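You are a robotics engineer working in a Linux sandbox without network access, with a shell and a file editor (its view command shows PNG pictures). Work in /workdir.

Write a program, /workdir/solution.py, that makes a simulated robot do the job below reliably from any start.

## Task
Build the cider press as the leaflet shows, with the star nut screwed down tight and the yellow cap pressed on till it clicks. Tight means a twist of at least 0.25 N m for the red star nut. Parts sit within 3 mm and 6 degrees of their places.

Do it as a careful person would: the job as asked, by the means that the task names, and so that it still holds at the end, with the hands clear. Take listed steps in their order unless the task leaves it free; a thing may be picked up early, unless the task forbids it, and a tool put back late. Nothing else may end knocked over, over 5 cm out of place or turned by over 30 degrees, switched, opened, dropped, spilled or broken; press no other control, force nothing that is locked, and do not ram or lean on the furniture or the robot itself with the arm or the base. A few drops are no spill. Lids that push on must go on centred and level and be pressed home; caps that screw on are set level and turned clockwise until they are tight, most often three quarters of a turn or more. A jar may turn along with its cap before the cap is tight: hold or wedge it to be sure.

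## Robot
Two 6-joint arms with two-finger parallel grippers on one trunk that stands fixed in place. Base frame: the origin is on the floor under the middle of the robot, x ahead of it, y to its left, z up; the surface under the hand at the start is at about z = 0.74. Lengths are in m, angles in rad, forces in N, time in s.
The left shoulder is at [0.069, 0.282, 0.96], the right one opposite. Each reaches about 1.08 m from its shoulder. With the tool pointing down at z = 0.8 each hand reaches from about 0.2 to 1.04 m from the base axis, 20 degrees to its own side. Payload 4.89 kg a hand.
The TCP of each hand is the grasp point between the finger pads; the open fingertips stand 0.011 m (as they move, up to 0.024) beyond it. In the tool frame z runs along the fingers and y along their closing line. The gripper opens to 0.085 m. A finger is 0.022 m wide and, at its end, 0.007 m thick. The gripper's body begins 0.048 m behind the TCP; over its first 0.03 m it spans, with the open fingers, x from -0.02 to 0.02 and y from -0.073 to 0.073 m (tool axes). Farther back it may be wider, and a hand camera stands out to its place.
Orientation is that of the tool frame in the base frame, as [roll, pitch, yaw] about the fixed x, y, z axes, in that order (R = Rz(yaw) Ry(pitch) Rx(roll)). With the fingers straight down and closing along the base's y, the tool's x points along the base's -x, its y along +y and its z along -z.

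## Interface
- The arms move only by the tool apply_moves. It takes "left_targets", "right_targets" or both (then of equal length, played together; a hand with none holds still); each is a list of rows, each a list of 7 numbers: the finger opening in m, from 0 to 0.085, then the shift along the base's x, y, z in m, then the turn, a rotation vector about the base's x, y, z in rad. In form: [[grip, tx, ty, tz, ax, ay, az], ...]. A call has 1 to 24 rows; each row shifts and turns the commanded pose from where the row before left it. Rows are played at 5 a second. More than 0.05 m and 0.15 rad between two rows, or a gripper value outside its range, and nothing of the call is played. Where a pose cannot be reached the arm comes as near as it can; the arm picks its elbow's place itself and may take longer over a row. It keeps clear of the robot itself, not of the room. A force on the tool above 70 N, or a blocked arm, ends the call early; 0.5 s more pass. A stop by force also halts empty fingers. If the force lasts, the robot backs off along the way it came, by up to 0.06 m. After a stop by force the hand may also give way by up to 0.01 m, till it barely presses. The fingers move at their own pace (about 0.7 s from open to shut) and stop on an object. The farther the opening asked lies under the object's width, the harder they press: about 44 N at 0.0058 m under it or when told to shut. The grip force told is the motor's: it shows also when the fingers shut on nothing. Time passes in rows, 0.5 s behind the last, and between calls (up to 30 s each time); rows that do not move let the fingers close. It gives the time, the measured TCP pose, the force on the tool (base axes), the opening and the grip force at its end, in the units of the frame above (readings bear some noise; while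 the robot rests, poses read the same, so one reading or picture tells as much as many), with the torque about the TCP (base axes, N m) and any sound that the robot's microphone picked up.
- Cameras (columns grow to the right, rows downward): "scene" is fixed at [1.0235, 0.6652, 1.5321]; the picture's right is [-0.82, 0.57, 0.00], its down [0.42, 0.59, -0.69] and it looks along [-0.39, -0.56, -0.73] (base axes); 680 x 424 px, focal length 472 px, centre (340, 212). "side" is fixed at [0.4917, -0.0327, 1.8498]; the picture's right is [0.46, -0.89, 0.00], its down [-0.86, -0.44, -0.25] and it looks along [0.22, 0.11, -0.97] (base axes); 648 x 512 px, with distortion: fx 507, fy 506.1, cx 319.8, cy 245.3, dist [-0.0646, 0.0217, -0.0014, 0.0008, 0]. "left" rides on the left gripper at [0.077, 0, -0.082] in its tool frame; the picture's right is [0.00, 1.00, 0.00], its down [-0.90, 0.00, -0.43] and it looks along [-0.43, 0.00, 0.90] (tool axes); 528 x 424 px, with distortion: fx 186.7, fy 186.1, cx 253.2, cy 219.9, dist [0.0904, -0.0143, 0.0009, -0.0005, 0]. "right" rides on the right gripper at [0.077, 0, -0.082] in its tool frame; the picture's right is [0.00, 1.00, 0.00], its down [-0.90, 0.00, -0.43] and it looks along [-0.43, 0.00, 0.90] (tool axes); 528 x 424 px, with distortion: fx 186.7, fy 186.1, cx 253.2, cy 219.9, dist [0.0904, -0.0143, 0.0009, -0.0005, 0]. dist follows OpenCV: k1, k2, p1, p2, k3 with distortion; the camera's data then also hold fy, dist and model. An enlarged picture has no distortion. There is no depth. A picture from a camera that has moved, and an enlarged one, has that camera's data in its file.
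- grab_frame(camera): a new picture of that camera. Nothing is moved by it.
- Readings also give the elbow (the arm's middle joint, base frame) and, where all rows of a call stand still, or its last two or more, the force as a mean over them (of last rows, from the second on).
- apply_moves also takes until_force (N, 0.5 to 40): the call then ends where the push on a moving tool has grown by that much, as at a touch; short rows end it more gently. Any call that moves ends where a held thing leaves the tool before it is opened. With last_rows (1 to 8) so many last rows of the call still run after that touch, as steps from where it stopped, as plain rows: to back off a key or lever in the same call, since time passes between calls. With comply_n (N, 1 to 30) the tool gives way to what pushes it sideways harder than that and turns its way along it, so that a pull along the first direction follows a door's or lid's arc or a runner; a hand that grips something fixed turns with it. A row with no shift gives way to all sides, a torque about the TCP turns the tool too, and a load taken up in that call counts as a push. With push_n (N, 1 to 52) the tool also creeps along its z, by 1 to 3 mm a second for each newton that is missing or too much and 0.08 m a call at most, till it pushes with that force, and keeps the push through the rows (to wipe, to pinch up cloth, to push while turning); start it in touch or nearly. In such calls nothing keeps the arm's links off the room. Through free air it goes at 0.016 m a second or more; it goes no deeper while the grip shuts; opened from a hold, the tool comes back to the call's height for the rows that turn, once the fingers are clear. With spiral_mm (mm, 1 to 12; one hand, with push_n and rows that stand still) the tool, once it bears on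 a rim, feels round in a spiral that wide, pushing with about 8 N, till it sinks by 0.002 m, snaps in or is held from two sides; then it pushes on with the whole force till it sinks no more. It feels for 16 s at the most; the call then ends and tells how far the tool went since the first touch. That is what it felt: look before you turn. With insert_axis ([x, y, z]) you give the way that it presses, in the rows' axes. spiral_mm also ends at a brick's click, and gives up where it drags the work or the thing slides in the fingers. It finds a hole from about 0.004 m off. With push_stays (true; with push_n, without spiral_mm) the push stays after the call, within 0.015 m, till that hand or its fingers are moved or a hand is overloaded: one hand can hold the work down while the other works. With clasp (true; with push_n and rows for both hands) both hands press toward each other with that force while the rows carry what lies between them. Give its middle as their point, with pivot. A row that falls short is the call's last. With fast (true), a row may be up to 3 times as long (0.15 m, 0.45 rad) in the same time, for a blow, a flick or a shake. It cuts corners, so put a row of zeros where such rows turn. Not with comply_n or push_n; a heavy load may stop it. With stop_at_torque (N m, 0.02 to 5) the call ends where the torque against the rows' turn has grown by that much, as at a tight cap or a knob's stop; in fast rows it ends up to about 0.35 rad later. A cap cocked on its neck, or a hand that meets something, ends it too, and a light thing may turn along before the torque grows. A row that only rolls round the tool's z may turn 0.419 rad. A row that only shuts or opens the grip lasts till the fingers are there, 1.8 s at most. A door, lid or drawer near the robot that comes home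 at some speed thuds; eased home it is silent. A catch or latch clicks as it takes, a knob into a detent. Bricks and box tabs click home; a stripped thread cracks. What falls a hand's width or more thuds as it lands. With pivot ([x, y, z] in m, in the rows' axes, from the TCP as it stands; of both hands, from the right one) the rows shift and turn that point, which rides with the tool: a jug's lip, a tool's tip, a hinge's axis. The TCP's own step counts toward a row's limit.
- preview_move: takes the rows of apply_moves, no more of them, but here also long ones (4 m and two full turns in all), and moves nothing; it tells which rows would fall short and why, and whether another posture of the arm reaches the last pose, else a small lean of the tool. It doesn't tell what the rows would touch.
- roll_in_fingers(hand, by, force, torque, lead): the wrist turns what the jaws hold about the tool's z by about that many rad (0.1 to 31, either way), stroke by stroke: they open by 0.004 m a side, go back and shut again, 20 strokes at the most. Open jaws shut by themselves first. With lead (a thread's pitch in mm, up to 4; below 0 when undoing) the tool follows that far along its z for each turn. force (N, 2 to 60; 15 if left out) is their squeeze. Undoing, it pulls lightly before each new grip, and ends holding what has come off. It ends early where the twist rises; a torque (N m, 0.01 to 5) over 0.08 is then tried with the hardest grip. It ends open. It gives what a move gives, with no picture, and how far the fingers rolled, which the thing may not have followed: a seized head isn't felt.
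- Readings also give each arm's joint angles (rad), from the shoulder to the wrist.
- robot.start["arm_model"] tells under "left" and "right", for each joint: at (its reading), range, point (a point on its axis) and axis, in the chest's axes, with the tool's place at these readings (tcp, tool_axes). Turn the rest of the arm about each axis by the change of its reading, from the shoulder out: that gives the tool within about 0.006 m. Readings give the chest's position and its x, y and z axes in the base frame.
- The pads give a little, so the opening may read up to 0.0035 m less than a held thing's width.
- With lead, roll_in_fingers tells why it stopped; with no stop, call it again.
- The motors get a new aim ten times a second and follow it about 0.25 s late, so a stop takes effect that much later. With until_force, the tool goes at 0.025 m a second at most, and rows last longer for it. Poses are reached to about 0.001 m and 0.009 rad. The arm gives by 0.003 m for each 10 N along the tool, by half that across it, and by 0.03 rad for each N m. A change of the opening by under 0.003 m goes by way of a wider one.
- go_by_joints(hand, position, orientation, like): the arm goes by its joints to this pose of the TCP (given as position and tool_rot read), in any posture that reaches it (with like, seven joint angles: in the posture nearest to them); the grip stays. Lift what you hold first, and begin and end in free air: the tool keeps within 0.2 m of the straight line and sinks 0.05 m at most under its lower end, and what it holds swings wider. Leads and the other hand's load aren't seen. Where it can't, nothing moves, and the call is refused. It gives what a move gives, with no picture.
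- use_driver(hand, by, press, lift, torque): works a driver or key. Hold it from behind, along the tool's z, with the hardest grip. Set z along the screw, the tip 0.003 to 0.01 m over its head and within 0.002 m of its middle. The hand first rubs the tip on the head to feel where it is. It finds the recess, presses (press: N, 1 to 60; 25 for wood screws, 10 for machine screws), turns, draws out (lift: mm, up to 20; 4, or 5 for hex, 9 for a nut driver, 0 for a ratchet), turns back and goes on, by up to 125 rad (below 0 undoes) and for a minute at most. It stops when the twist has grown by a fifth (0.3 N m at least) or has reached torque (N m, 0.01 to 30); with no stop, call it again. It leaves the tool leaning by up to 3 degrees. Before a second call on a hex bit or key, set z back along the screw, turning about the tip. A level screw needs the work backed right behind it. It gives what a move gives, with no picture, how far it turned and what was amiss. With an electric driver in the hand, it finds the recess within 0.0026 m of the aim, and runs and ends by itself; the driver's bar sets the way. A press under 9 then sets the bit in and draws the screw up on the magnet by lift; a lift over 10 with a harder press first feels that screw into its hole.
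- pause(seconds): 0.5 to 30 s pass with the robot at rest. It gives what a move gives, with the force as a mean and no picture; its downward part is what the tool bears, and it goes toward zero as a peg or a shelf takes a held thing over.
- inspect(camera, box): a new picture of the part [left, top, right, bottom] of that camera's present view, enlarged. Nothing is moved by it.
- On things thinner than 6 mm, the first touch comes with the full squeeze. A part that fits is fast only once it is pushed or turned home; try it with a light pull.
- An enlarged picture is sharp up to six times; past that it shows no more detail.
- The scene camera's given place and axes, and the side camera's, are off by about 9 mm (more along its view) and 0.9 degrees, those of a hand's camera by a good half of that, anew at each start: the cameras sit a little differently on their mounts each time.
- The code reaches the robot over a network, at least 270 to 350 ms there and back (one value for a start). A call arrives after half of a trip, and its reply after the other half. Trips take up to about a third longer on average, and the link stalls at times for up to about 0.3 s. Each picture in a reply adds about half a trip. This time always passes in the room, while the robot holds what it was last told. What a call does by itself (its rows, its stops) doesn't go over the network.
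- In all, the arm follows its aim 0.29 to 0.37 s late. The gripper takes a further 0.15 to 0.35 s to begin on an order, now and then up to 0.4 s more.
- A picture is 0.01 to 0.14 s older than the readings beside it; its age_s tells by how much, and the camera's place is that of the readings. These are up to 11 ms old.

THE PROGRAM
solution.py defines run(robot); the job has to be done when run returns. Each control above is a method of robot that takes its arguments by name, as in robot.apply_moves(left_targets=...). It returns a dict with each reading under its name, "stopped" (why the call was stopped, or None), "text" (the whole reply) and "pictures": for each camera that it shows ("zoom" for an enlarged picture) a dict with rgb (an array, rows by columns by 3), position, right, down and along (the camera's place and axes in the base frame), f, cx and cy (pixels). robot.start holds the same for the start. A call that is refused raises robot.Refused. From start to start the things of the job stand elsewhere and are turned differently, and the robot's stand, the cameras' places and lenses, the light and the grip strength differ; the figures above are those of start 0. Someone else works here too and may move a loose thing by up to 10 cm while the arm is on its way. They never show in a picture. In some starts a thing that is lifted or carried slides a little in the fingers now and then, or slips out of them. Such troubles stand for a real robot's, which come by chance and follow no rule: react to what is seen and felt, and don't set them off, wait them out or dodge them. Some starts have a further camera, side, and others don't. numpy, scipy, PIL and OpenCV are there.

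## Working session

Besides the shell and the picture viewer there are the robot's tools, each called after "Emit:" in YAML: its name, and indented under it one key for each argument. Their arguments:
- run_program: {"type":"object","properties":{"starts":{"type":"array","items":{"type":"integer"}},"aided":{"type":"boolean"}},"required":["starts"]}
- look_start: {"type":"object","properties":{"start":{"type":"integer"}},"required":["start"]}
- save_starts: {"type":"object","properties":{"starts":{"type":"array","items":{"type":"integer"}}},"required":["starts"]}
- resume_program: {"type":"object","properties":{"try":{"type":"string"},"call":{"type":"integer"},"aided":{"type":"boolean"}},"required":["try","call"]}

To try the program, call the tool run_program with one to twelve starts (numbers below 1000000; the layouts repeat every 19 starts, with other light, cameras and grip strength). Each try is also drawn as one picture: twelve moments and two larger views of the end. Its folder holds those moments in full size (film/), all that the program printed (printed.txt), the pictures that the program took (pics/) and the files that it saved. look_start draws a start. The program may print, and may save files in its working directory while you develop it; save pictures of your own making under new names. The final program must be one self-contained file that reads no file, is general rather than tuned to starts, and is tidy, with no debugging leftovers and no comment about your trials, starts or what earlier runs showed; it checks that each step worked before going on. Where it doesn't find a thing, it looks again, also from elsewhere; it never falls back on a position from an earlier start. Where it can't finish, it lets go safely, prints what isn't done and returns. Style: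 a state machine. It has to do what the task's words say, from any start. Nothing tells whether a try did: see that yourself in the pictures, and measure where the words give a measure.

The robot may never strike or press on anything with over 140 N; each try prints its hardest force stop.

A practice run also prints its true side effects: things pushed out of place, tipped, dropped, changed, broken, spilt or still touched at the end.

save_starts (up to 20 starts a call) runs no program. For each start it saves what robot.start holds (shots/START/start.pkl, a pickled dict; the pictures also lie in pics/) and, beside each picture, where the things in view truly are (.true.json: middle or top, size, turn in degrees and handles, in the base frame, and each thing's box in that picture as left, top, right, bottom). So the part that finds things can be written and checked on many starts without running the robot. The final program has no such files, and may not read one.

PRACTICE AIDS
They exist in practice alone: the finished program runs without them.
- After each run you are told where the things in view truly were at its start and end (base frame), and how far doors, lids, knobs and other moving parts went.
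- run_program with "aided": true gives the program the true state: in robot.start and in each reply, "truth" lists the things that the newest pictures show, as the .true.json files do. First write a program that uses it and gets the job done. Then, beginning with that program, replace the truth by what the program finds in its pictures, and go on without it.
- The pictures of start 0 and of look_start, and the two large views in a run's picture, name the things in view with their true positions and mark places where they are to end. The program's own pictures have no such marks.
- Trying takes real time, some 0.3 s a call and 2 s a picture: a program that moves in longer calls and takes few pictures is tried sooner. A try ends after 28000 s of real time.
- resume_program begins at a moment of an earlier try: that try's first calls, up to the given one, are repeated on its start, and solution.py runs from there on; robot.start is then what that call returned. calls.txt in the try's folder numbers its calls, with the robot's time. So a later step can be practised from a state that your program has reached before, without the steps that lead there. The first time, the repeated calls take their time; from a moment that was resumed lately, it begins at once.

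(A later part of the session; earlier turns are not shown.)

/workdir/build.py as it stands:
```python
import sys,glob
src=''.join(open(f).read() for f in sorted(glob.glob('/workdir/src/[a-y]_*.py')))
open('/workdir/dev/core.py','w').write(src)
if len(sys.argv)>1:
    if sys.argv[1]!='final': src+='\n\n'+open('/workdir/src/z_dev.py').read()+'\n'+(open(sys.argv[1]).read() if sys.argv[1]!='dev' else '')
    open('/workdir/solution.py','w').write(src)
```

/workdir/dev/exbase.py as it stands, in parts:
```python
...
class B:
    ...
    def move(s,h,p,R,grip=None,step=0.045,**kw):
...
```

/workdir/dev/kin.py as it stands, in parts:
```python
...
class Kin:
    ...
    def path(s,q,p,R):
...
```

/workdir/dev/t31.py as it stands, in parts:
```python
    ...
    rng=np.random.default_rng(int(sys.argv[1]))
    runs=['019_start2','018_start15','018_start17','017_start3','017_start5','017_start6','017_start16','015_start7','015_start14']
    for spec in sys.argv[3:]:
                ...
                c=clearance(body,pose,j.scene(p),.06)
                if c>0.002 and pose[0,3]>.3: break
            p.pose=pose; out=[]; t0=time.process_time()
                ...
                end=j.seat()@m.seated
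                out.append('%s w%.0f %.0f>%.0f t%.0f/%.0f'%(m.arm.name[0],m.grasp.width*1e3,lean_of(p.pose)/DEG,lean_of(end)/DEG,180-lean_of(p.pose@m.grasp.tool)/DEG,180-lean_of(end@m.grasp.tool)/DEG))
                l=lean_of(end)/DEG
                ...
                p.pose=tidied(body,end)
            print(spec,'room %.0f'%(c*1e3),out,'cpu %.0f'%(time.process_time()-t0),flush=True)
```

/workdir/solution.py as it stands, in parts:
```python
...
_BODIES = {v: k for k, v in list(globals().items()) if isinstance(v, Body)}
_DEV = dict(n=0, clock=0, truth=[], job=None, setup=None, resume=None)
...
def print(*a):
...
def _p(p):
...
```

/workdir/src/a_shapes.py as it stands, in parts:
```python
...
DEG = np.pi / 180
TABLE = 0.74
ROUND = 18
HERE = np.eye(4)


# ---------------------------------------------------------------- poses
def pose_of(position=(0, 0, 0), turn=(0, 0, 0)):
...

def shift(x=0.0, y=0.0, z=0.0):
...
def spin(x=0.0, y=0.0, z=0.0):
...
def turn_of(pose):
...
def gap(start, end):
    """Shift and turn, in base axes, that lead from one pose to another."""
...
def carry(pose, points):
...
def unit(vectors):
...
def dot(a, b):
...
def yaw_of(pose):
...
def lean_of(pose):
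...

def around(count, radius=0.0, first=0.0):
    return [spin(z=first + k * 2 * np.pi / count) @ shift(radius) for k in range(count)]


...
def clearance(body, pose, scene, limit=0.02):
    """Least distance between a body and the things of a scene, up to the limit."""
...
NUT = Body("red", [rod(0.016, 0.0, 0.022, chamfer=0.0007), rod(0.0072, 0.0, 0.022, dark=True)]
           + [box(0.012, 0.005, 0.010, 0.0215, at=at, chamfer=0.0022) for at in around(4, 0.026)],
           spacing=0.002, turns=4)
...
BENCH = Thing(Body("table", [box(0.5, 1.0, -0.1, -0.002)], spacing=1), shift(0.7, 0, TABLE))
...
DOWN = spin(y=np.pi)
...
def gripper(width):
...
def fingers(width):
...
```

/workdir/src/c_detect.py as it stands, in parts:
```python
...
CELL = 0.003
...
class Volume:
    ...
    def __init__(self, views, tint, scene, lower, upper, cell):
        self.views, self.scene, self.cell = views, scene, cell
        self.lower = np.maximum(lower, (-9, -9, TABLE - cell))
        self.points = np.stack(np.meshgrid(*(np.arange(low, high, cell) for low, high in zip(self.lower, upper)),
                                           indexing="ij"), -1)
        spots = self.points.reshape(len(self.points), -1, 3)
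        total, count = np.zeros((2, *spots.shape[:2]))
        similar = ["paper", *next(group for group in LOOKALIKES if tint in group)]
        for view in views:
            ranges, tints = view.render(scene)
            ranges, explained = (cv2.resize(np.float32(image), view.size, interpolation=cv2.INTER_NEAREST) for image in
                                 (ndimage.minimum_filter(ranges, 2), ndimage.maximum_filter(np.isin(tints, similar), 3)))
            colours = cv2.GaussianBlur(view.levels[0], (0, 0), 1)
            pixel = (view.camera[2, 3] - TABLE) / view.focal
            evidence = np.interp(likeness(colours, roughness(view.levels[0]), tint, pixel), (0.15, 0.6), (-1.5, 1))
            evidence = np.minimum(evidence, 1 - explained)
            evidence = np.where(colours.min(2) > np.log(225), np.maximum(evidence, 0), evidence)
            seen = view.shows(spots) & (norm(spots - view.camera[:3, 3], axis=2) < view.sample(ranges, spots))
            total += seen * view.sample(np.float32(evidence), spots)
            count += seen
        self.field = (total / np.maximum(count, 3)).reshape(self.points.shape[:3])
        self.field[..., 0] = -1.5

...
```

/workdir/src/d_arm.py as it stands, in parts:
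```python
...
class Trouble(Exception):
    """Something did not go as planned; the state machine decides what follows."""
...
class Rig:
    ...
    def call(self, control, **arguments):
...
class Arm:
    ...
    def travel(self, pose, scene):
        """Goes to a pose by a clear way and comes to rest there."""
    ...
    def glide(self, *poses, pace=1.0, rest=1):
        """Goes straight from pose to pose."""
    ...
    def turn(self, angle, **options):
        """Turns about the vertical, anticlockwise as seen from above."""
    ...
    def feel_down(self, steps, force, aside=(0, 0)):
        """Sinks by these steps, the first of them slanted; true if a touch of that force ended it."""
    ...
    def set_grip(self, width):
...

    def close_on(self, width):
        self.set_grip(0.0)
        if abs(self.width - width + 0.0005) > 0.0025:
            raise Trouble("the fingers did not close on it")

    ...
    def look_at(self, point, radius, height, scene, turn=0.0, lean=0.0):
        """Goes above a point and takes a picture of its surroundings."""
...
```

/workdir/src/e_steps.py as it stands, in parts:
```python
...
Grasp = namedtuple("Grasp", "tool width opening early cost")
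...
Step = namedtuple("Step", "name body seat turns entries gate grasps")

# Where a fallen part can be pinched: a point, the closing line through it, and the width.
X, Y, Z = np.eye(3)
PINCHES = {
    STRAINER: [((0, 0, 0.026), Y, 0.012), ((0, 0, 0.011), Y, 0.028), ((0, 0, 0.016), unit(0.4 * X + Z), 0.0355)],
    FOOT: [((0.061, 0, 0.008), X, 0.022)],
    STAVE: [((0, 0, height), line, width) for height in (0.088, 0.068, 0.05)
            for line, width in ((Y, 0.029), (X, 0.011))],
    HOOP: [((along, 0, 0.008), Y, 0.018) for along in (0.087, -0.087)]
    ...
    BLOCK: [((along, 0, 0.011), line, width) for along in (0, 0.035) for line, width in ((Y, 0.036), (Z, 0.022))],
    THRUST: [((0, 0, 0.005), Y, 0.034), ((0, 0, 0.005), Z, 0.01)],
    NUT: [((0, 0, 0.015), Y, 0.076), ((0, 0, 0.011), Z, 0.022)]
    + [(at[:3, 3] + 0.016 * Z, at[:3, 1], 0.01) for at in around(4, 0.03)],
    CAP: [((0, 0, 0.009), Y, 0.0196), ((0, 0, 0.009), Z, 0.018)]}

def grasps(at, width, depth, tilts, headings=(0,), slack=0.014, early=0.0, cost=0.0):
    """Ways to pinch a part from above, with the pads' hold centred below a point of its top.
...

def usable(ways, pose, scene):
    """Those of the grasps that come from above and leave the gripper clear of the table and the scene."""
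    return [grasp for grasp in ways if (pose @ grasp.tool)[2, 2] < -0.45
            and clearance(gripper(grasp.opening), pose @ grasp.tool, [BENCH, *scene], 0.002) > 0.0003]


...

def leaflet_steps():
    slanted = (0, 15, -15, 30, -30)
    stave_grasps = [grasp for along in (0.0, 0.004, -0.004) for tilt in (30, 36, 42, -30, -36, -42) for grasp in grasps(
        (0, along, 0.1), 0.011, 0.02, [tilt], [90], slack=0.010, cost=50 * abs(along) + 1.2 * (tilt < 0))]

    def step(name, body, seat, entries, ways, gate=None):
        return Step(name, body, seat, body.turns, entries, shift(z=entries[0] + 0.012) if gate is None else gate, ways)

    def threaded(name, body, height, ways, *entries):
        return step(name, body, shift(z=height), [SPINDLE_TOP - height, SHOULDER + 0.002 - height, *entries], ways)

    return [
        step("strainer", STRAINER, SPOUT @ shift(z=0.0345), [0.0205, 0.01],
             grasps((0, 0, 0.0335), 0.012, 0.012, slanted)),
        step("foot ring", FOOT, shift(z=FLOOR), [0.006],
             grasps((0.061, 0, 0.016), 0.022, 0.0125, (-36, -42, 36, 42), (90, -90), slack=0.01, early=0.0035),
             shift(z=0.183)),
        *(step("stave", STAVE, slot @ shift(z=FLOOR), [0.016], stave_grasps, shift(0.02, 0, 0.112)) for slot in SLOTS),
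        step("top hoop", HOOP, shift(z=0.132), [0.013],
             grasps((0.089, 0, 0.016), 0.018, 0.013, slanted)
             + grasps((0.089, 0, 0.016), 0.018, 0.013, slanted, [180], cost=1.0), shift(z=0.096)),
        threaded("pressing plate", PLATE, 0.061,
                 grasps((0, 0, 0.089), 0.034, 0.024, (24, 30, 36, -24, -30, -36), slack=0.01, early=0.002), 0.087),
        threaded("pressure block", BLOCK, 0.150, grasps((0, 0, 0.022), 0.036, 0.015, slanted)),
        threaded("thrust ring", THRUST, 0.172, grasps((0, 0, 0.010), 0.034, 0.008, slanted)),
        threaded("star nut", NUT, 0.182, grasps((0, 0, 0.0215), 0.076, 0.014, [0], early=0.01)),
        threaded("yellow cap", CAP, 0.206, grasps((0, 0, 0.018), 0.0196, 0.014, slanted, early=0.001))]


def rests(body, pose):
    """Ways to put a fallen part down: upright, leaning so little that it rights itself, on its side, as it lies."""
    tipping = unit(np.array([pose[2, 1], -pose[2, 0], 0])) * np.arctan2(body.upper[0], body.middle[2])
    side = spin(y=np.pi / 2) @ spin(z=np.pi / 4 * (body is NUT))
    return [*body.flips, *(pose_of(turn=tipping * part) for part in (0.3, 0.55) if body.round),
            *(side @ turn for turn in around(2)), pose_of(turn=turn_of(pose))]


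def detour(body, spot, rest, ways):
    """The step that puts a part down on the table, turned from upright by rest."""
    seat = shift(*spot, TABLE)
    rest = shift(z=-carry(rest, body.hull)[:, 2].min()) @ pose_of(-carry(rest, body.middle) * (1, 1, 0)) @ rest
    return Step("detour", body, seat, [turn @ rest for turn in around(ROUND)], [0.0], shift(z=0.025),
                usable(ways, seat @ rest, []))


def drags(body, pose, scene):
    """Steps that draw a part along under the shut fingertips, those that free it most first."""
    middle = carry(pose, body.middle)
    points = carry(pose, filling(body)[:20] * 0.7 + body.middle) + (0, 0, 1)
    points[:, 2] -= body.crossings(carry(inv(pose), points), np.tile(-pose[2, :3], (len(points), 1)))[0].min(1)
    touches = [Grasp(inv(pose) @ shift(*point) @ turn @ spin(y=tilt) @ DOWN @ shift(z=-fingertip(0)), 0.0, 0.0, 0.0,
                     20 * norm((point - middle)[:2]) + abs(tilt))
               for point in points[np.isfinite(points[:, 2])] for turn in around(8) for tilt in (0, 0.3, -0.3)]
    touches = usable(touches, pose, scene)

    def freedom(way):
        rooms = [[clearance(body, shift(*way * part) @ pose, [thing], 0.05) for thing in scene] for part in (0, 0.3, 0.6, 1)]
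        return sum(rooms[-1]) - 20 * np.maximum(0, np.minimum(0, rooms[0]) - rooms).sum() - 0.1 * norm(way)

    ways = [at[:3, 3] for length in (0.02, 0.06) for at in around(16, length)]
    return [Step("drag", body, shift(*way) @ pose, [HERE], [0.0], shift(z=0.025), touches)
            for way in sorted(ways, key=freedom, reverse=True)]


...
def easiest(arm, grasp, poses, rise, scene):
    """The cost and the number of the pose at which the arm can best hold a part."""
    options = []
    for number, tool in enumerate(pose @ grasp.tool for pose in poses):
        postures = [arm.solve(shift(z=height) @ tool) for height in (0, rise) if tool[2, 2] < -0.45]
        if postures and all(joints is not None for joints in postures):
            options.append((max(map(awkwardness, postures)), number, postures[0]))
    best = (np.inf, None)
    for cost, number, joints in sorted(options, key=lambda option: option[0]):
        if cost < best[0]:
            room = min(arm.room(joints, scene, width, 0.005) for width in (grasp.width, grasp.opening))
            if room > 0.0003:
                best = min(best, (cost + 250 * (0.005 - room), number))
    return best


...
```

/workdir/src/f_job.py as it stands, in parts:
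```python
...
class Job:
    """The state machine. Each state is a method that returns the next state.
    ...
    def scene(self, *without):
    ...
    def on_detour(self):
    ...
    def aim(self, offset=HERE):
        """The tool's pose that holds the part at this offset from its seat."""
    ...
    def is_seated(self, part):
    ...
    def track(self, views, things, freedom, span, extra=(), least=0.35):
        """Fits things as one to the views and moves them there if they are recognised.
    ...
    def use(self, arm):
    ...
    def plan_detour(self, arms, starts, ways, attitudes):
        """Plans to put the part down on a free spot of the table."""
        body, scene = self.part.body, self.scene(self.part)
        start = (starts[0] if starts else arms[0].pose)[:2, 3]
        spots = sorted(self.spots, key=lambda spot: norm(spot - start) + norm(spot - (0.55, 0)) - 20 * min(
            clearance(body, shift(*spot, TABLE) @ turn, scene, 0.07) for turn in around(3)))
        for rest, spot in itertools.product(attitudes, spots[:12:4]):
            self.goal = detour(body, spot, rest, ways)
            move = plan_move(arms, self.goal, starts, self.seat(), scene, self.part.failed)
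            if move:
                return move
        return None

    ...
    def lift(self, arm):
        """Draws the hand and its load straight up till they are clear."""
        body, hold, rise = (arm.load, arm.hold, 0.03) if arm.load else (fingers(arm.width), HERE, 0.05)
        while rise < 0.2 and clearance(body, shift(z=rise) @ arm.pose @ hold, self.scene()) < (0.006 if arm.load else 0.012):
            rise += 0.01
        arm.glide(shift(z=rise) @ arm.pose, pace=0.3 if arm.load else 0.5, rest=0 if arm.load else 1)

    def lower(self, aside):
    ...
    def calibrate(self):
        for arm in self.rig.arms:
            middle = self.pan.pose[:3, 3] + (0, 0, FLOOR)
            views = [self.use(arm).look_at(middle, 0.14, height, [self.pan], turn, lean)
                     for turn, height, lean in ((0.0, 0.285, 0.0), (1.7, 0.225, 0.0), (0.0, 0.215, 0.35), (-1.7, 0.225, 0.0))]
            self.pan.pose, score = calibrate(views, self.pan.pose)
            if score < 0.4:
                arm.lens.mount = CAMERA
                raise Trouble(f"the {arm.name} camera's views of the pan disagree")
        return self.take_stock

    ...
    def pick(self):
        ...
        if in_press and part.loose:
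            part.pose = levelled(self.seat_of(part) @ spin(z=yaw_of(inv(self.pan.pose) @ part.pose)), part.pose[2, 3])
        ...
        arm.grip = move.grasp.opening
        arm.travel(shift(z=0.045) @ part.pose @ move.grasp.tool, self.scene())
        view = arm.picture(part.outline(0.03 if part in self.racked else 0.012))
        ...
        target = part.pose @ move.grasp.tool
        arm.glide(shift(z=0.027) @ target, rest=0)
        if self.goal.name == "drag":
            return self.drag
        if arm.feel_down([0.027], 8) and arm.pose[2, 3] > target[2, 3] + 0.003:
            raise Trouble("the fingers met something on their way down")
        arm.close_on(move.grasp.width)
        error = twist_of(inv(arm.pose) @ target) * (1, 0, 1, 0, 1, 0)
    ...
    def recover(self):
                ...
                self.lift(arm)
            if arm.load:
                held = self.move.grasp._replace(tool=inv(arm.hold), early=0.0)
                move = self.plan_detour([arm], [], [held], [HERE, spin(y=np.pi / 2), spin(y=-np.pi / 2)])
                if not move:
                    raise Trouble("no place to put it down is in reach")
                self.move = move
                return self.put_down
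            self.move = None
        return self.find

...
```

```bash
cd /workdir && cat > /tmp/e4.py <<'EOF'
import sys; sys.path.insert(0,'dev'); from ed import sub
s=open('src/e_steps.py').read()
a=s.index('def usable('); b=s.index('def leaflet_steps')
s=s[:a]+'''def withdrawn(tool, distance):
    """The tool's pose after it has risen by this distance without moving along its closing line."""
    return pose_of(unit(Z - tool[:3, 1] * tool[2, 1]) * distance) @ tool


def usable(ways, pose, scene):
    """Those of the grasps that come from above and keep the gripper clear of the table and the scene."""
    return [grasp for grasp in ways if (pose @ grasp.tool)[2, 2] < FLATTEST and all(
        clearance(gripper(grasp.opening), withdrawn(pose @ grasp.tool, distance), [BENCH, *scene], 0.001) > 0.0003
        for distance in ((0, 0.012, 0.025, 0.04) if scene else (0,)))]


def pinches(body, pose):
    """A fallen part's pinches in the base frame, each with a cost. A small part can be taken from any side."""
    for (at, line, width), flip in itertools.product(PINCHES[body], body.flips):
        yield carry(pose @ flip, np.array(at)), (pose @ flip)[:3, :3] @ line, width, 0.0
    if body.radius < 0.025:
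        middle = carry(pose, body.middle)
        for line in (turn[:3, 0] for turn in around(12, first=np.arctan2(pose[1, 2], pose[0, 2]))[:6]):
            reach = (carry(pose, body.hull) - middle) @ line
            yield middle + line * (reach.max() + reach.min()) / 2, line, np.ptp(reach), 1.5


def grasps_as_it_lies(body, pose, scene):
    """Ways to pinch a part from above, in whatever pose it is."""
    found = []
    for at, (x, y, z), width, cost in pinches(body, pose):
        frame = inv(pose) @ pose_of(at, (0, 0, np.arctan2(-x, y))) @ spin(x=np.arctan2(z, np.hypot(x, y)))
        for depth, slack, extra in ((0.015, 0.014, 0.0), (0.009, 0.014, 0.3), (0.009, 0.007, 0.6))[:1 if cost else 3]:
            found += [grasp._replace(tool=frame @ grasp.tool) for grasp in
                      grasps((0, 0, 0.005), width, depth, range(-56, 57, 8), (0, 180), slack, cost=cost + extra)]
    return usable(found, pose, [(body, pose), *scene])


'''+s[b:]
s=s.replace(', ((0, 0, 0.016), unit(0.4 * X + Z), 0.0355)]',']').replace(', ((0, 0, 0.005), Z, 0.01)]',']').replace(', ((0, 0, 0.009), Z, 0.018)]',']')
s=s.replace('if tool[2, 2] < -0.45]','if tool[2, 2] < FLATTEST]')
s=s.replace('''# Where a fallen part can be pinched: a point, the closing line through it, and the width.
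X, Y, Z = np.eye(3)
''','''# The upward part of the tool's z when the fingers come in as flat as they may.
FLATTEST = -0.45

# Where a fallen part can be pinched: a point, the closing line through it, and the width.
''')
open('src/e_steps.py','w').write(s)
sub('a_shapes.py','HERE = np.eye(4)\n','HERE = np.eye(4)\nX, Y, Z = np.eye(3)\n')
sub('f_job.py','norm(spot - start) + norm(spot - (0.55, 0)) - 20','0.3 * norm(spot - start) + norm(spot - (0.6, 0)) - 10')
sub('f_job.py','arm.travel(shift(z=0.045) @ part.pose @ move.grasp.tool, self.scene())','arm.travel(withdrawn(part.pose @ move.grasp.tool, 0.045), self.scene())')
sub('f_job.py','''        arm.glide(shift(z=0.027) @ target, rest=0)
''','''        way = gap(withdrawn(target, 0.027), target)
        arm.glide(withdrawn(target, 0.027), rest=0)
''')
sub('f_job.py','if arm.feel_down([0.027], 8) and','if arm.feel_down([-way[2]], 8, way[:2]) and')
sub('f_job.py','arm.close_on(move.grasp.width)','arm.close_on(0.006 if self.on_detour() and part.body.round else move.grasp.width - 0.003,\n                     move.grasp.width + 0.002)')
sub('d_arm.py','''    def close_on(self, width):
        self.set_grip(0.0)
        if abs(self.width - width + 0.0005) > 0.0025:
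''','''    def close_on(self, least, most):
        self.set_grip(0.0)
        if not least < self.width < most:
''')
sub('f_job.py','''        body, hold, rise = (arm.load, arm.hold, 0.03) if arm.load else (fingers(arm.width), HERE, 0.05)
        while rise < 0.2 and clearance(body, shift(z=rise) @ arm.pose @ hold, self.scene()) < (0.006 if arm.load else 0.012):
            rise += 0.01
        arm.glide(shift(z=rise) @ arm.pose, pace=0.3 if arm.load else 0.5, rest=0 if arm.load else 1)
''','''        if arm.load:
            body, hold, room, pose = arm.load, arm.hold, 0.006, shift(z=0.03) @ arm.pose
        else:
            body, hold, room, pose = fingers(arm.width), HERE, 0.012, shift(z=0.01) @ withdrawn(arm.pose, 0.04)
        while pose[2, 3] < arm.pose[2, 3] + 0.2 and clearance(body, pose @ hold, self.scene()) < room:
            pose = shift(z=0.01) @ pose
        arm.glide(pose, pace=0.3 if arm.load else 0.5, rest=0 if arm.load else 1)
''')
sub('f_job.py','"""Draws the hand and its load straight up till they are clear."""','"""Draws the hand and its load up till they are clear."""')
EOF
python3 /tmp/e4.py && python3 build.py && cd dev && python3 - <<'EOF'
s=open('t31.py').read()
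s=s.replace("if c>0.002 and pose[0,3]>.3: break","if c>0.002 and pose[0,3]>.3 and norm(carry(pose,body.middle)[:2]-a)>.105: break")
s=s.replace("'017_start3',","'020_start8','020_start8','020_start10','017_start3',")
s=s.replace("'room %.0f'%(c*1e3)","'room %.0f'%(c*1e3),np.round(pose[:2,3],2)")
open('t31.py','w').write(s)
EOF
(timeout 400 python3 t31.py 0 14 STRAINER:112.7 STRAINER:66 > /tmp/o1 2>&1 & timeout 400 python3 t31.py 1 5 CAP:90 CAP:180 PLATE:115.7 BLOCK:90:90 NUT:180 STAVE:90 HOOP:180 >/tmp/o2 2>&1; wait); cat /tmp/o1 /tmp/o2
```

```text
STRAINER:112.7 room 32 [ 0.68 -0.23] ['r w28 113>12 t40/61', 'SEAT'] cpu 5
STRAINER:112.7 room 45 [ 0.42 -0.37] ['l w28 113>22 t32/59', 'SEAT'] cpu 5
STRAINER:112.7 room 14 [ 0.61 -0.13] ['r w36 113>113 t24/24', 'l w28 113>22 t40/51', 'SEAT'] cpu 12
STRAINER:112.7 room 24 [ 0.32 -0.28] ['l w28 113>90 t8/15', 'l w28 113>22 t48/43', 'SEAT'] cpu 9
STRAINER:112.7 room 39 [ 0.64 -0.12] ['r w28 113>12 t40/61', 'SEAT'] cpu 5
STRAINER:112.7 room 18 [0.37 0.  ] ['r w28 113>12 t56/45', 'SEAT'] cpu 5
STRAINER:112.7 room 24 [ 0.49 -0.32] ['r w28 113>22 t48/43', 'SEAT'] cpu 6
STRAINER:112.7 room 28 [ 0.82 -0.01] ['r w28 113>90 t0/23', 'r w28 113>90 t8/15', 'r w28 113>90 t8/15', 'r w28 113>90 t8/15'] cpu 18
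STRAINER:112.7 room 60 [ 0.66 -0.16] ['r w28 113>12 t40/61', 'SEAT'] cpu 6
STRAINER:112.7 room 22 [ 0.85 -0.04] ['r w28 113>12 t40/61', 'SEAT'] cpu 5
STRAINER:112.7 room 22 [ 0.83 -0.02] ['r w35 113>113 t0/0', 'r w28 113>12 t40/61', 'SEAT'] cpu 12
STRAINER:112.7 room 53 [ 0.61 -0.34] ['r w28 113>12 t56/45', 'SEAT'] cpu 5
STRAINER:112.7 room 12 [0.32 0.11] ['drag', 'r w28 113>90 t0/23', 'l w28 113>12 t40/61', 'SEAT'] cpu 20
STRAINER:112.7 room 8 [0.4  0.08] ['r w28 113>90 t24/12', 'r w28 113>12 t48/53', 'SEAT'] cpu 10
STRAINER:66 room 15 [0.51 0.  ] ['r w28 66>0 t8/58', 'SEAT'] cpu 9
STRAINER:66 room 5 [ 0.52 -0.17] ['r w12 66>0 t16/50', 'SEAT'] cpu 7
STRAINER:66 room 9 [0.41 0.08] ['SEAT'] cpu 2
STRAINER:66 room 12 [ 0.65 -0.01] ['SEAT'] cpu 2
STRAINER:66 room 14 [ 0.62 -0.36] ['SEAT'] cpu 1
STRAINER:66 room 11 [ 0.62 -0.21] ['SEAT'] cpu 2
STRAINER:66 room 18 [0.31 0.06] ['l w28 66>0 t8/58', 'SEAT'] cpu 9
STRAINER:66 room 7 [ 0.77 -0.1 ] ['SEAT'] cpu 1
STRAINER:66 room 17 [ 0.5  -0.02] ['SEAT'] cpu 2
STRAINER:66 room 11 [ 0.31 -0.27] ['SEAT'] cpu 2
STRAINER:66 room 19 [ 0.78 -0.17] ['SEAT'] cpu 1
STRAINER:66 room 60 [ 0.45 -0.18] ['SEAT'] cpu 1
STRAINER:66 room 34 [ 0.44 -0.25] ['SEAT'] cpu 2
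STRAINER:66 room 5 [ 0.46 -0.12] ['l w28 66>12 t8/62', 'SEAT'] cpu 9
CAP:90 room 29 [0.67 0.2 ] ['l w20 90>90 t48/48', 'r w20 90>14 t16/60', 'SEAT'] cpu 7
CAP:90 room 60 [0.9  0.06] ['l w20 90>14 t16/60', 'SEAT'] cpu 3
CAP:90 room 27 [0.54 0.13] ['l w20 90>90 t8/8', 'r w20 90>14 t48/28', 'SEAT'] cpu 11
CAP:90 room 29 [0.73 0.17] ['l w20 90>14 t16/60', 'SEAT'] cpu 6
CAP:90 room 27 [0.68 0.08] ['l w20 90>14 t16/60', 'SEAT'] cpu 8
CAP:180 room 60 [0.71 0.39] ['l w20 180>180 t0/0', 'l w20 180>180 t0/0', 'l w20 180>180 t0/0', 'l w20 180>180 t0/0'] cpu 11
CAP:180 room 14 [0.74 0.43] ['l w20 180>180 t0/0', 'r w20 180>180 t0/0', 'r w20 180>180 t0/0', 'r w20 180>180 t0/0'] cpu 11
CAP:180 room 60 [0.7  0.19] ['l w20 180>180 t0/0', 'l w20 180>180 t0/0', 'r w20 180>180 t0/0', 'r w20 180>180 t0/0'] cpu 15
CAP:180 room 13 [0.76 0.23] ['l w20 180>180 t0/0', 'r w20 180>180 t0/0', 'r w20 180>180 t0/0', 'r w20 180>180 t0/0'] cpu 18
CAP:180 room 9 [0.78 0.48] ['l w20 180>180 t0/0', 'r w20 180>180 t0/0', 'r w20 180>180 t0/0', 'r w20 180>180 t0/0'] cpu 10
PLATE:115.7 room 60 [ 0.58 -0.14] ['r w34 116>0 t56/60', 'SEAT'] cpu 2
PLATE:115.7 room 29 [ 0.77 -0.19] ['r w34 116>0 t56/60', 'SEAT'] cpu 2
PLATE:115.7 room 60 [ 0.76 -0.4 ] ['r w34 116>0 t56/60', 'SEAT'] cpu 3
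PLATE:115.7 room 59 [ 0.72 -0.19] ['r w34 116>28 t32/56', 'SEAT'] cpu 3
PLATE:115.7 room 60 [ 0.6  -0.29] ['r w34 116>0 t56/60', 'SEAT'] cpu 2
BLOCK:90:90 room 60 [ 0.63 -0.2 ] ['r w22 90>90 t32/58', 'SEAT'] cpu 5
BLOCK:90:90 room 55 [ 0.34 -0.11] ['l w22 90>90 t32/58', 'SEAT'] cpu 4
BLOCK:90:90 room 30 [ 0.57 -0.2 ] ['r w22 90>90 t32/58', 'SEAT'] cpu 2
BLOCK:90:90 room 6 [ 0.65 -0.22] ['r w22 90>90 t32/58', 'SEAT'] cpu 4
BLOCK:90:90 room 40 [0.53 0.  ] ['l w22 90>90 t32/58', 'SEAT'] cpu 3
NUT:180 room 60 [ 0.53 -0.3 ] ['r w10 180>90 t40/63', 'r w10 90>0 t57/50', 'SEAT'] cpu 7
NUT:180 room 23 [ 0.65 -0.01] ['r w10 180>90 t40/63', 'r w10 90>0 t57/50', 'SEAT'] cpu 6
NUT:180 room 13 [0.33 0.3 ] ['r w10 180>180 t16/16', 'r w10 180>90 t40/63', 'r w10 90>0 t62/42', 'SEAT'] cpu 9
NUT:180 room 60 [ 0.59 -0.25] ['r w10 180>90 t40/63', 'r w10 90>0 t57/50', 'SEAT'] cpu 4
NUT:180 room 33 [0.47 0.01] ['l w10 180>90 t40/63', 'l w10 90>0 t57/50', 'SEAT'] cpu 7
STAVE:90 room 11 [0.88 0.16] ['l w29 90>90 t0/0', 'l w29 90>0 t32/58', 'SEAT'] cpu 6
STAVE:90 room 13 [0.65 0.11] ['r w29 90>180 t32/58', 'SEAT'] cpu 5
STAVE:90 room 5 [0.69 0.18] ['drag', 'drag', 'l w29 90>180 t32/58', 'SEAT'] cpu 17
STAVE:90 room 19 [0.94 0.07] ['l w29 90>90 t8/8', 'l w29 90>0 t32/58', 'SEAT'] cpu 9
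STAVE:90 room 9 [0.89 0.16] ['l w29 90>90 t0/0', 'r w29 90>0 t32/58', 'SEAT'] cpu 11
HOOP:180 room 12 [ 0.6  -0.17] ['r w17 180>90 t40/63', 'l w18 90>90 t0/0', 'l w18 90>90 t0/0', 'l w18 90>90 t0/0'] cpu 16
HOOP:180 room 24 [ 0.71 -0.06] ['r w17 180>90 t40/63', 'SEAT'] cpu 8
HOOP:180 room 10 [ 0.46 -0.09] ['l w18 180>90 t32/58', 'SEAT'] cpu 8
HOOP:180 room 3 [ 0.63 -0.16] ['r w17 180>90 t48/58', 'SEAT'] cpu 5
HOOP:180 room 41 [ 0.64 -0.26] ['r w18 180>90 t32/58', 'SEAT'] cpu 5
```

```bash
cd /workdir && cat > /tmp/e5.py <<'EOF'
import sys; sys.path.insert(0,'dev'); from ed import sub
s=open('src/e_steps.py').read()
a=s.index('def rests('); b=s.index('def drags(')
s=s[:a]+'''def rests(body, pose):
    """Ways to put a fallen part down: upright, leaning so little that it rights itself, on its side, as it lies."""
    tipping = unit(np.array([pose[2, 1], -pose[2, 0], 0])) * np.arctan2(body.upper[0], body.middle[2])
    leaning = [pose_of(turn=tipping * part) for part in (0.3, 0.55) if body.round]
    sides = [spin(y=angle * DEG) @ turn for angle in (90, 107)[:1 + body.round]
             for turn in around(2, first=45 * DEG * (body is NUT))]
    return [*body.flips, *leaning, *sides, pose_of(turn=turn_of(pose))]


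def detour(body, spot, rest, ways):
    """The step that puts a part down on the table, turned from upright by rest, but not with its top far ahead."""
    seat = shift(*spot, TABLE)
    rest = shift(z=-carry(rest, body.hull)[:, 2].min()) @ pose_of(-carry(rest, body.middle) * (1, 1, 0)) @ rest
    turns = [turn @ rest for turn in around(ROUND) if (turn @ rest)[0, 2] < 0.5 or len(body.flips) > 1]
    return Step("detour", body, seat, turns, [0.0], shift(z=0.025), usable(ways, seat @ rest, []))


'''+s[b:]
open('src/e_steps.py','w').write(s)
EOF
python3 /tmp/e5.py && python3 build.py && cd dev && sed -i "s|out.append('%s w%.0f %.0f>%.0f t%.0f/%.0f'%(m.arm.name\[0\],|out.append('%s h%.0f %s w%.0f %.0f>%.0f t%.0f/%.0f'%(np.round(end[:2,3],2),np.arctan2(end[1,2],end[0,2])/DEG,m.arm.name[0],|" t31.py
(timeout 400 python3 t31.py 0 22 STRAINER:112.7  > /tmp/o1 2>&1 & timeout 400 python3 t31.py 1 7 CAP:180 PLATE:115.7 STRAINER:112.7 >/tmp/o2 2>&1; wait); cat /tmp/o1 /tmp/o2 | awk 'gsub(/>/,">")>1 || /drag|NONE/'; cat /tmp/o1 /tmp/o2 | wc -l
```

```text
STRAINER:112.7 room 14 [ 0.61 -0.13] ['[0.56 0.03] h-60 r w36 113>107 t24/25', '[0.56 0.01] h-20 l w28 113>22 t40/51', 'SEAT'] cpu 10
STRAINER:112.7 room 24 [ 0.32 -0.28] ['[0.69 0.14] h-60 l w28 113>90 t8/15', '[0.7  0.12] h80 l w28 113>12 t40/61', 'SEAT'] cpu 8
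STRAINER:112.7 room 28 [ 0.82 -0.01] ['[ 0.61 -0.01] h80 r w28 113>90 t0/23', '[ 0.61 -0.01] h80 r w28 113>90 t8/15', '[ 0.61 -0.01] h80 r w28 113>90 t8/15', '[ 0.61 -0.01] h80 r w28 113>90 t8/15'] cpu 22
STRAINER:112.7 room 22 [ 0.83 -0.02] ['[0.62 0.02] h-100 r w35 113>107 t8/7', '[0.61 0.01] h-20 r w28 113>12 t40/61', 'SEAT'] cpu 12
STRAINER:112.7 room 12 [0.32 0.11] ['drag', '[0.51 0.05] h80 r w28 113>90 t0/23', '[0.51 0.07] h40 r w28 113>22 t40/51', 'SEAT'] cpu 15
STRAINER:112.7 room 8 [0.4  0.08] ['[0.53 0.07] h180 r w28 113>90 t24/12', '[0.52 0.07] h80 r w28 113>12 t48/53', 'SEAT'] cpu 10
STRAINER:112.7 room 25 [0.51 0.  ] ['[0.5  0.05] h-60 l w28 113>90 t0/23', '[0.5  0.05] h-60 l w28 113>90 t8/15', '[0.5  0.05] h-60 l w28 113>90 t8/15', '[0.5  0.05] h-60 l w28 113>90 t8/15'] cpu 21
STRAINER:112.7 room 12 [ 0.65 -0.01] ['[ 0.58 -0.08] h-120 l w36 113>107 t16/17', '[ 0.58 -0.1 ] h140 r w28 113>12 t40/61', 'SEAT'] cpu 11
STRAINER:112.7 room 26 [0.31 0.06] ['[0.51 0.05] h80 r w28 113>90 t8/15', '[0.51 0.07] h40 r w28 113>22 t40/51', 'SEAT'] cpu 9
CAP:180 room 28 [0.68 0.2 ] ['[ 0.49 -0.01] h140 l w20 180>107 t48/25', '[ 0.48 -0.01] h40 l w20 107>26 t24/57', 'SEAT'] cpu 11
CAP:180 room 60 [0.89 0.06] ['[0.57 0.07] h-80 l w20 180>107 t16/57', '[0.57 0.07] h-20 l w20 107>26 t32/49', 'SEAT'] cpu 8
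CAP:180 room 27 [0.55 0.13] ['[ 0.49 -0.01] h140 l w20 180>107 t48/25', '[ 0.48 -0.01] h40 l w20 107>26 t24/57', 'SEAT'] cpu 16
CAP:180 room 39 [0.72 0.17] ['[0.58 0.04] h-60 l w20 180>107 t24/49', '[0.58 0.03] h-20 l w20 107>26 t32/49', 'SEAT'] cpu 11
CAP:180 room 28 [0.67 0.07] ['[0.59 0.04] h-160 r w20 180>107 t48/25', '[0.58 0.03] h-40 r w20 107>26 t24/57', 'SEAT'] cpu 16
CAP:180 room 60 [0.71 0.39] ['[0.6  0.18] h-80 l w20 180>107 t16/57', '[0.6  0.18] h-60 l w20 107>90 t0/17', '[0.6  0.18] h0 l w20 90>26 t16/48', 'SEAT'] cpu 11
CAP:180 room 14 [0.74 0.43] ['[ 0.59 -0.08] h-60 l w20 180>107 t24/49', '[ 0.59 -0.08] h20 r w20 107>26 t48/33', 'SEAT'] cpu 7
PLATE:115.7 room 44 [ 0.74 -0.21] ['[ 0.69 -0.16] h-60 r w34 116>90 t0/26', '[ 0.71 -0.2 ] h0 r w34 116>0 t56/60', 'SEAT'] cpu 5
STRAINER:112.7 room 22 [ 0.52 -0.07] ['[0.5  0.05] h-60 r w36 113>107 t0/6', '[0.5  0.05] h-60 l w28 113>90 t8/15', '[0.5  0.05] h-60 l w28 113>90 t8/15', '[0.5  0.05] h-60 l w28 113>90 t8/15'] cpu 24
STRAINER:112.7 room 12 [ 0.65 -0.05] ['[ 0.59 -0.11] h140 r w35 113>107 t16/14', '[ 0.57 -0.1 ] h20 l w28 113>12 t40/61', 'SEAT'] cpu 11
STRAINER:112.7 room 3 [ 0.35 -0.25] ['[0.72 0.12] h160 l w28 113>90 t8/15', '[0.7  0.13] h-100 l w28 113>22 t32/59', 'SEAT'] cpu 9
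43
```

```bash
cd /workdir && cat > /tmp/e6.py <<'EOF'
import sys; sys.path.insert(0,'dev'); from ed import sub
s=open('src/e_steps.py').read()
a=s.index('def detour('); b=s.index('def drags(')
s=s[:a]+'''def can_be_raised(pose, arms, scene):
    """Whether a hand could come at a lying part from its top end, as it must to stand it up."""
    hand = pose_of(pose[:3, 3] + 0.02 * Z, (0, 0, np.arctan2(pose[1, 2], pose[0, 2]))) @ shift(0.025) @ spin(y=0.85) @ DOWN
    return any(easiest(arm, Grasp(hand, 0.028, 0.048, 0.0, 0.0), [HERE], 0.05, scene)[0] < 1.5 for arm in arms)


def detour(body, spot, rest, ways, arms, scene):
    """The step that puts a part down on the table, turned from upright by rest."""
    seat = shift(*spot, TABLE)
    rest = shift(z=-carry(rest, body.hull)[:, 2].min()) @ pose_of(-carry(rest, body.middle) * (1, 1, 0)) @ rest
    turns = [turn @ rest for turn in around(ROUND)]
    if body.round and lean_of(rest) > 1:
        turns = [turn for turn in turns if can_be_raised(seat @ turn, arms, scene)] or turns
    return Step("detour", body, seat, turns, [0.0], shift(z=0.025), usable(ways, seat @ rest, []))


'''+s[b:]
open('src/e_steps.py','w').write(s)
sub('f_job.py','detour(body, spot, rest, ways)','detour(body, spot, rest, ways, self.rig.arms, scene)')
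EOF
python3 /tmp/e6.py && python3 build.py && cd dev 
(timeout 400 python3 t31.py 0 22 STRAINER:112.7  > /tmp/o1 2>&1 & timeout 400 python3 t31.py 1 7 CAP:180 PLATE:115.7 STRAINER:112.7 >/tmp/o2 2>&1; wait); cat /tmp/o1 /tmp/o2 | awk 'gsub(/>/,">")>2 || /drag|NONE/'; cat /tmp/o1 /tmp/o2 | wc -l
```

```text
STRAINER:112.7 room 12 [0.32 0.11] ['drag', '[0.5  0.06] h40 r w28 113>90 t0/23', '[0.51 0.07] h60 l w28 113>12 t40/61', 'SEAT'] cpu 23
43
```

```bash
cd /workdir && python3 build.py final && awk 'length>120 {print FILENAME":"FNR": "$0}' src/[a-f]_*.py; python3 - <<'EOF'
import ast,re,collections
s=open('solution.py').read(); t=ast.parse(s)
words=collections.Counter(re.findall(r'[A-Za-z_]\w*',re.sub(r'""".*?"""|#[^\n]*','',s,flags=re.S)))
names=set()
for n in ast.walk(t):
    if isinstance(n,(ast.FunctionDef,ast.ClassDef)): names.add(n.name)
    if isinstance(n,ast.Name) and isinstance(n.ctx,ast.Store): names.add(n.id)
    if isinstance(n,ast.Attribute) and isinstance(n.ctx,ast.Store): names.add(n.attr)
    if isinstance(n,ast.alias): names.add(n.asname or n.name)
print('once',[n for n in names if words[n]==1])
for f in ast.walk(t):
    if isinstance(f,ast.FunctionDef):
        st={n.id for n in ast.walk(f) if isinstance(n,ast.Name) and isinstance(n.ctx,ast.Store)}|{a.arg for a in f.args.args}
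        ld={n.id for n in ast.walk(f) if isinstance(n,ast.Name) and isinstance(n.ctx,ast.Load)}
        if st-ld-{'_','self'}: print(f.name,st-ld)
print(len(s.split('\n')),len(s))
EOF
```

```text
src/b_vision.py:153:         offsets = (best - 15 + np.clip((after - before) / (4 * peak - 2 * before - 2 * after + 1e-9), -0.5, 0.5)) * steps
src/b_vision.py:183:         scores = reward[np.arange(len(steps)), columns].sum(1) - 0.004 * dot((twist + trials) / sigma, (twist + trials) / sigma)
src/b_vision.py:198:     slides = [(0.08 * swing, 0.012, 0.05)] if height_known else [(0.004 * sag, 0.008, 0.15), (0.08 * swing, 0.012, 0.15)]
src/c_detect.py:115:             edge, face = ((abs(aside) < 0.21) & (low < ahead) & (ahead < high) for low, high in ((-CELL, CELL), (0, 0.08)))
src/c_detect.py:149:                                  (ndimage.minimum_filter(ranges, 2), ndimage.maximum_filter(np.isin(tints, similar), 3)))
src/c_detect.py:196:             agreement = np.einsum("nij,kij->nk", turns, np.array([pose @ turn for turn in body.alike])[:, :3, :3]).max(1)
src/d_arm.py:170:                 margin = min(margin, (self.room(joints, scene, width, loaded=True) - wanted) / np.clip(wanted, 0.002, 0.012))
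src/d_arm.py:255:         reply = self.rig.call("inspect", camera=self.name, box=[int(value) for value in (*middle - half, *middle + half)])
src/e_steps.py:124:     hand = pose_of(pose[:3, 3] + 0.02 * Z, (0, 0, np.arctan2(pose[1, 2], pose[0, 2]))) @ shift(0.025) @ spin(y=0.85) @ DOWN
src/e_steps.py:149:         rooms = [[clearance(body, shift(*way * part) @ pose, [thing], 0.05) for thing in scene] for part in (0, 0.3, 0.6, 1)]
src/f_job.py:207:         change = min((found.pose @ turn @ inv(first.pose) for turn in first.body.turns), key=lambda pose: abs(yaw_of(pose)))
src/f_job.py:330:                      for turn, height, lean in ((0.0, 0.285, 0.0), (1.7, 0.225, 0.0), (0.0, 0.215, 0.35), (-1.7, 0.225, 0.0))]
src/f_job.py:348:         steps = sorted((stave.step for stave in self.racked), key=lambda step: -norm((self.pan.pose @ step.seat)[:2, 3] - left))
src/f_job.py:358:         self.spots = places + [spot for a, b in itertools.combinations(places, 2) for spot in np.linspace(a, b, 5)[1:-1]]
src/f_job.py:557:         arm.glide(*(self.aim(spin(z=angle)) for angle in np.linspace(angles[nearest], 0, int(abs(angles[nearest]) / 0.1) + 2)[1:]))
src/f_job.py:575:         seen = self.track([view], [part], (0.001, 0.001, 0.002, tilt, tilt, 0 if part.body.round else 0.04), 0.005, least=0.4)
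once ['__iter__']
1929 95819
```

```bash
cd /workdir && cat > /tmp/e7.py <<'EOF'
import sys; sys.path.insert(0,'dev'); from ed import sub
sub('b_vision.py','''        offsets = (best - 15 + np.clip((after - before) / (4 * peak - 2 * before - 2 * after + 1e-9), -0.5, 0.5)) * steps
''','''        between = np.clip((after - before) / (4 * peak - 2 * before - 2 * after + 1e-9), -0.5, 0.5)
        offsets = (best - 15 + between) * steps
''')
sub('b_vision.py','''        scores = reward[np.arange(len(steps)), columns].sum(1) - 0.004 * dot((twist + trials) / sigma, (twist + trials) / sigma)
''','''        strain = (twist + trials) / sigma
        scores = reward[np.arange(len(steps)), columns].sum(1) - 0.004 * dot(strain, strain)
''')
sub('b_vision.py','''    slides = [(0.08 * swing, 0.012, 0.05)] if height_known else [(0.004 * sag, 0.008, 0.15), (0.08 * swing, 0.012, 0.15)]
    slides.append((np.array([0.003, 0, 0.003 * (not height_known), 0, 0.15, 0]), 0.02, 0.25))
''','''    slides = [] if height_known else [(0.004 * sag, 0.008, 0.15)]
    slides += [(0.08 * swing, 0.012, 0.05 if height_known else 0.15),
               (np.array([0.003, 0, 0 if height_known else 0.003, 0, 0.15, 0]), 0.02, 0.25)]
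''')
sub('c_detect.py','''            edge, face = ((abs(aside) < 0.21) & (low < ahead) & (ahead < high) for low, high in ((-CELL, CELL), (0, 0.08)))
''','''            edge, face = ((abs(aside) < 0.21) & (low < ahead) & (ahead < high)
                          for low, high in ((-CELL, CELL), (0, 0.08)))
''')
sub('c_detect.py','''            ranges, explained = (cv2.resize(np.float32(image), view.size, interpolation=cv2.INTER_NEAREST) for image in
                                 (ndimage.minimum_filter(ranges, 2), ndimage.maximum_filter(np.isin(tints, similar), 3)))
''','''            ranges, explained = (
                cv2.resize(np.float32(image), view.size, interpolation=cv2.INTER_NEAREST)
                for image in (ndimage.minimum_filter(ranges, 2), ndimage.maximum_filter(np.isin(tints, similar), 3)))
''')
sub('c_detect.py','''            agreement = np.einsum("nij,kij->nk", turns, np.array([pose @ turn for turn in body.alike])[:, :3, :3]).max(1)
''','''            agreement = np.einsum("nij,kij->nk", turns, (pose @ np.array(body.alike))[:, :3, :3]).max(1)
''')
sub('d_arm.py','''                margin = min(margin, (self.room(joints, scene, width, loaded=True) - wanted) / np.clip(wanted, 0.002, 0.012))
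''','''                spare = self.room(joints, scene, width, loaded=True) - wanted
                margin = min(margin, spare / np.clip(wanted, 0.002, 0.012))
''')
sub('d_arm.py','''        reply = self.rig.call("inspect", camera=self.name, box=[int(value) for value in (*middle - half, *middle + half)])
''','''        reply = self.rig.call("inspect", camera=self.name, box=[int(edge) for edge in (*middle - half, *middle + half)])
''')
sub('e_steps.py','''    hand = pose_of(pose[:3, 3] + 0.02 * Z, (0, 0, np.arctan2(pose[1, 2], pose[0, 2]))) @ shift(0.025) @ spin(y=0.85) @ DOWN
''','''    hand = pose_of(pose[:3, 3], bearing_of(pose) * Z) @ shift(0.025, 0, 0.02) @ spin(y=0.85) @ DOWN
''')
sub('e_steps.py','around(12, first=np.arctan2(pose[1, 2], pose[0, 2]))','around(12, first=bearing_of(pose))')
sub('a_shapes.py','''def around(''','''def bearing_of(pose):
    """The direction in which a pose leans."""
    return np.arctan2(pose[1, 2], pose[0, 2])


def around(''')
sub('e_steps.py','''        rooms = [[clearance(body, shift(*way * part) @ pose, [thing], 0.05) for thing in scene] for part in (0, 0.3, 0.6, 1)]
''','''        rooms = [[clearance(body, shift(*way * part) @ pose, [thing], 0.05) for thing in scene]
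                 for part in (0, 0.3, 0.6, 1)]
''')
sub('f_job.py','''        change = min((found.pose @ turn @ inv(first.pose) for turn in first.body.turns), key=lambda pose: abs(yaw_of(pose)))
''','''        change = min((found.pose @ turn @ inv(first.pose) for turn in first.body.turns),
                     key=lambda pose: abs(yaw_of(pose)))
''')
sub('f_job.py','''            views = [self.use(arm).look_at(middle, 0.14, height, [self.pan], turn, lean)
                     for turn, height, lean in ((0.0, 0.285, 0.0), (1.7, 0.225, 0.0), (0.0, 0.215, 0.35), (-1.7, 0.225, 0.0))]
''','''            views = [self.use(arm).look_at(middle, 0.14, height, [self.pan], turn, lean) for turn, height, lean in
                     ((0.0, 0.285, 0.0), (1.7, 0.225, 0.0), (0.0, 0.215, 0.35), (-1.7, 0.225, 0.0))]
''')
sub('f_job.py','''        steps = sorted((stave.step for stave in self.racked), key=lambda step: -norm((self.pan.pose @ step.seat)[:2, 3] - left))
''','''        steps = sorted((stave.step for stave in self.racked),
                       key=lambda step: -norm((self.pan.pose @ step.seat)[:2, 3] - left))
''')
sub('f_job.py','''        self.spots = places + [spot for a, b in itertools.combinations(places, 2) for spot in np.linspace(a, b, 5)[1:-1]]
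''','''        self.spots = places + [spot for ends in itertools.combinations(places, 2)
                               for spot in np.linspace(*ends, 5)[1:-1]]
''')
sub('f_job.py','''        arm.glide(*(self.aim(spin(z=angle)) for angle in np.linspace(angles[nearest], 0, int(abs(angles[nearest]) / 0.1) + 2)[1:]))
''','''        stages = np.linspace(angles[nearest], 0, int(abs(angles[nearest]) / 0.1) + 2)[1:]
        arm.glide(*(self.aim(spin(z=angle)) for angle in stages))
''')
sub('f_job.py','''        seen = self.track([view], [part], (0.001, 0.001, 0.002, tilt, tilt, 0 if part.body.round else 0.04), 0.005, least=0.4)
        if not (seen and self.is_seated(part)):
''','''        freedom = (0.001, 0.001, 0.002, tilt, tilt, 0 if part.body.round else 0.04)
        if not (self.track([view], [part], freedom, 0.005, least=0.4) and self.is_seated(part)):
''')
EOF
python3 /tmp/e7.py && python3 build.py final && awk 'length>120' solution.py; cat > dev/x10.py <<'EOF'
# lays each part down (or turns it over) with the program's own detour, then lets the program recover it
_ORDER = ['STRAINER', 'PLATE', 'CAP', 'NUT', 'BLOCK']
_LAID, _SKIP = set(), set()
_DEV['cap'] = 480
def _ns(s):
    waiting = sorted((p for p in s.parts if _BODIES[p.body] in _ORDER and p not in _SKIP), key=lambda p: _ORDER.index(_BODIES[p.body]))
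    if not waiting: return s.finish
    s.part, s.goal, s.move = waiting[0], waiting[0].step, None
    return s.find if s.part.pose is None or s.part.tries else s.pick
Job.next_step = _ns
Job.audit = lambda s: s.pick
_plan_pick = Job.plan_pick
def _pp(s):
    p = s.part
    if lean_of(p.pose) > 0.5: _LAID.add(p)
    if p in _LAID: return _plan_pick(s)
    sides = [r for r in rests(p.body, p.pose) if 1.5 < lean_of(r) < 2][::-1]
    s.spots = [s.pan.pose[:2, 3] + (p.pose[:2, 3] - s.pan.pose[:2, 3]) * k for k in np.linspace(.6, 1, 12)]
    m = s.plan_detour(s.rig.arms, [p.pose], grasps_as_it_lies(p.body, p.pose, s.scene(p)), sides)
    s.spots = _DEV['spots']
    return m or s.plan_detour(s.rig.arms, [p.pose], grasps_as_it_lies(p.body, p.pose, s.scene(p)), sides)
Job.plan_pick = _pp
_DEV['setup'] = lambda s: _DEV.update(spots=s.spots)
_pick = Job.pick
def pick(s):
    p = s.part
    if p.tries > 4 or (p in _LAID and lean_of(p.pose) < 0.01):
        print(p.step.name, 'UPRIGHT' if lean_of(p.pose) < 0.01 else 'ABANDONED', p.tries, _p(p.pose)); _SKIP.add(p); return s.next_step
    return _pick(s)
Job.pick = pick
def place(s):
    print(s.part.step.name, 'HELD FOR SEAT'); raise Trouble('test')
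Job.place = place
EOF
python3 build.py dev/x10.py; cp -r src dev/src_021
```

```text
(no output)
```

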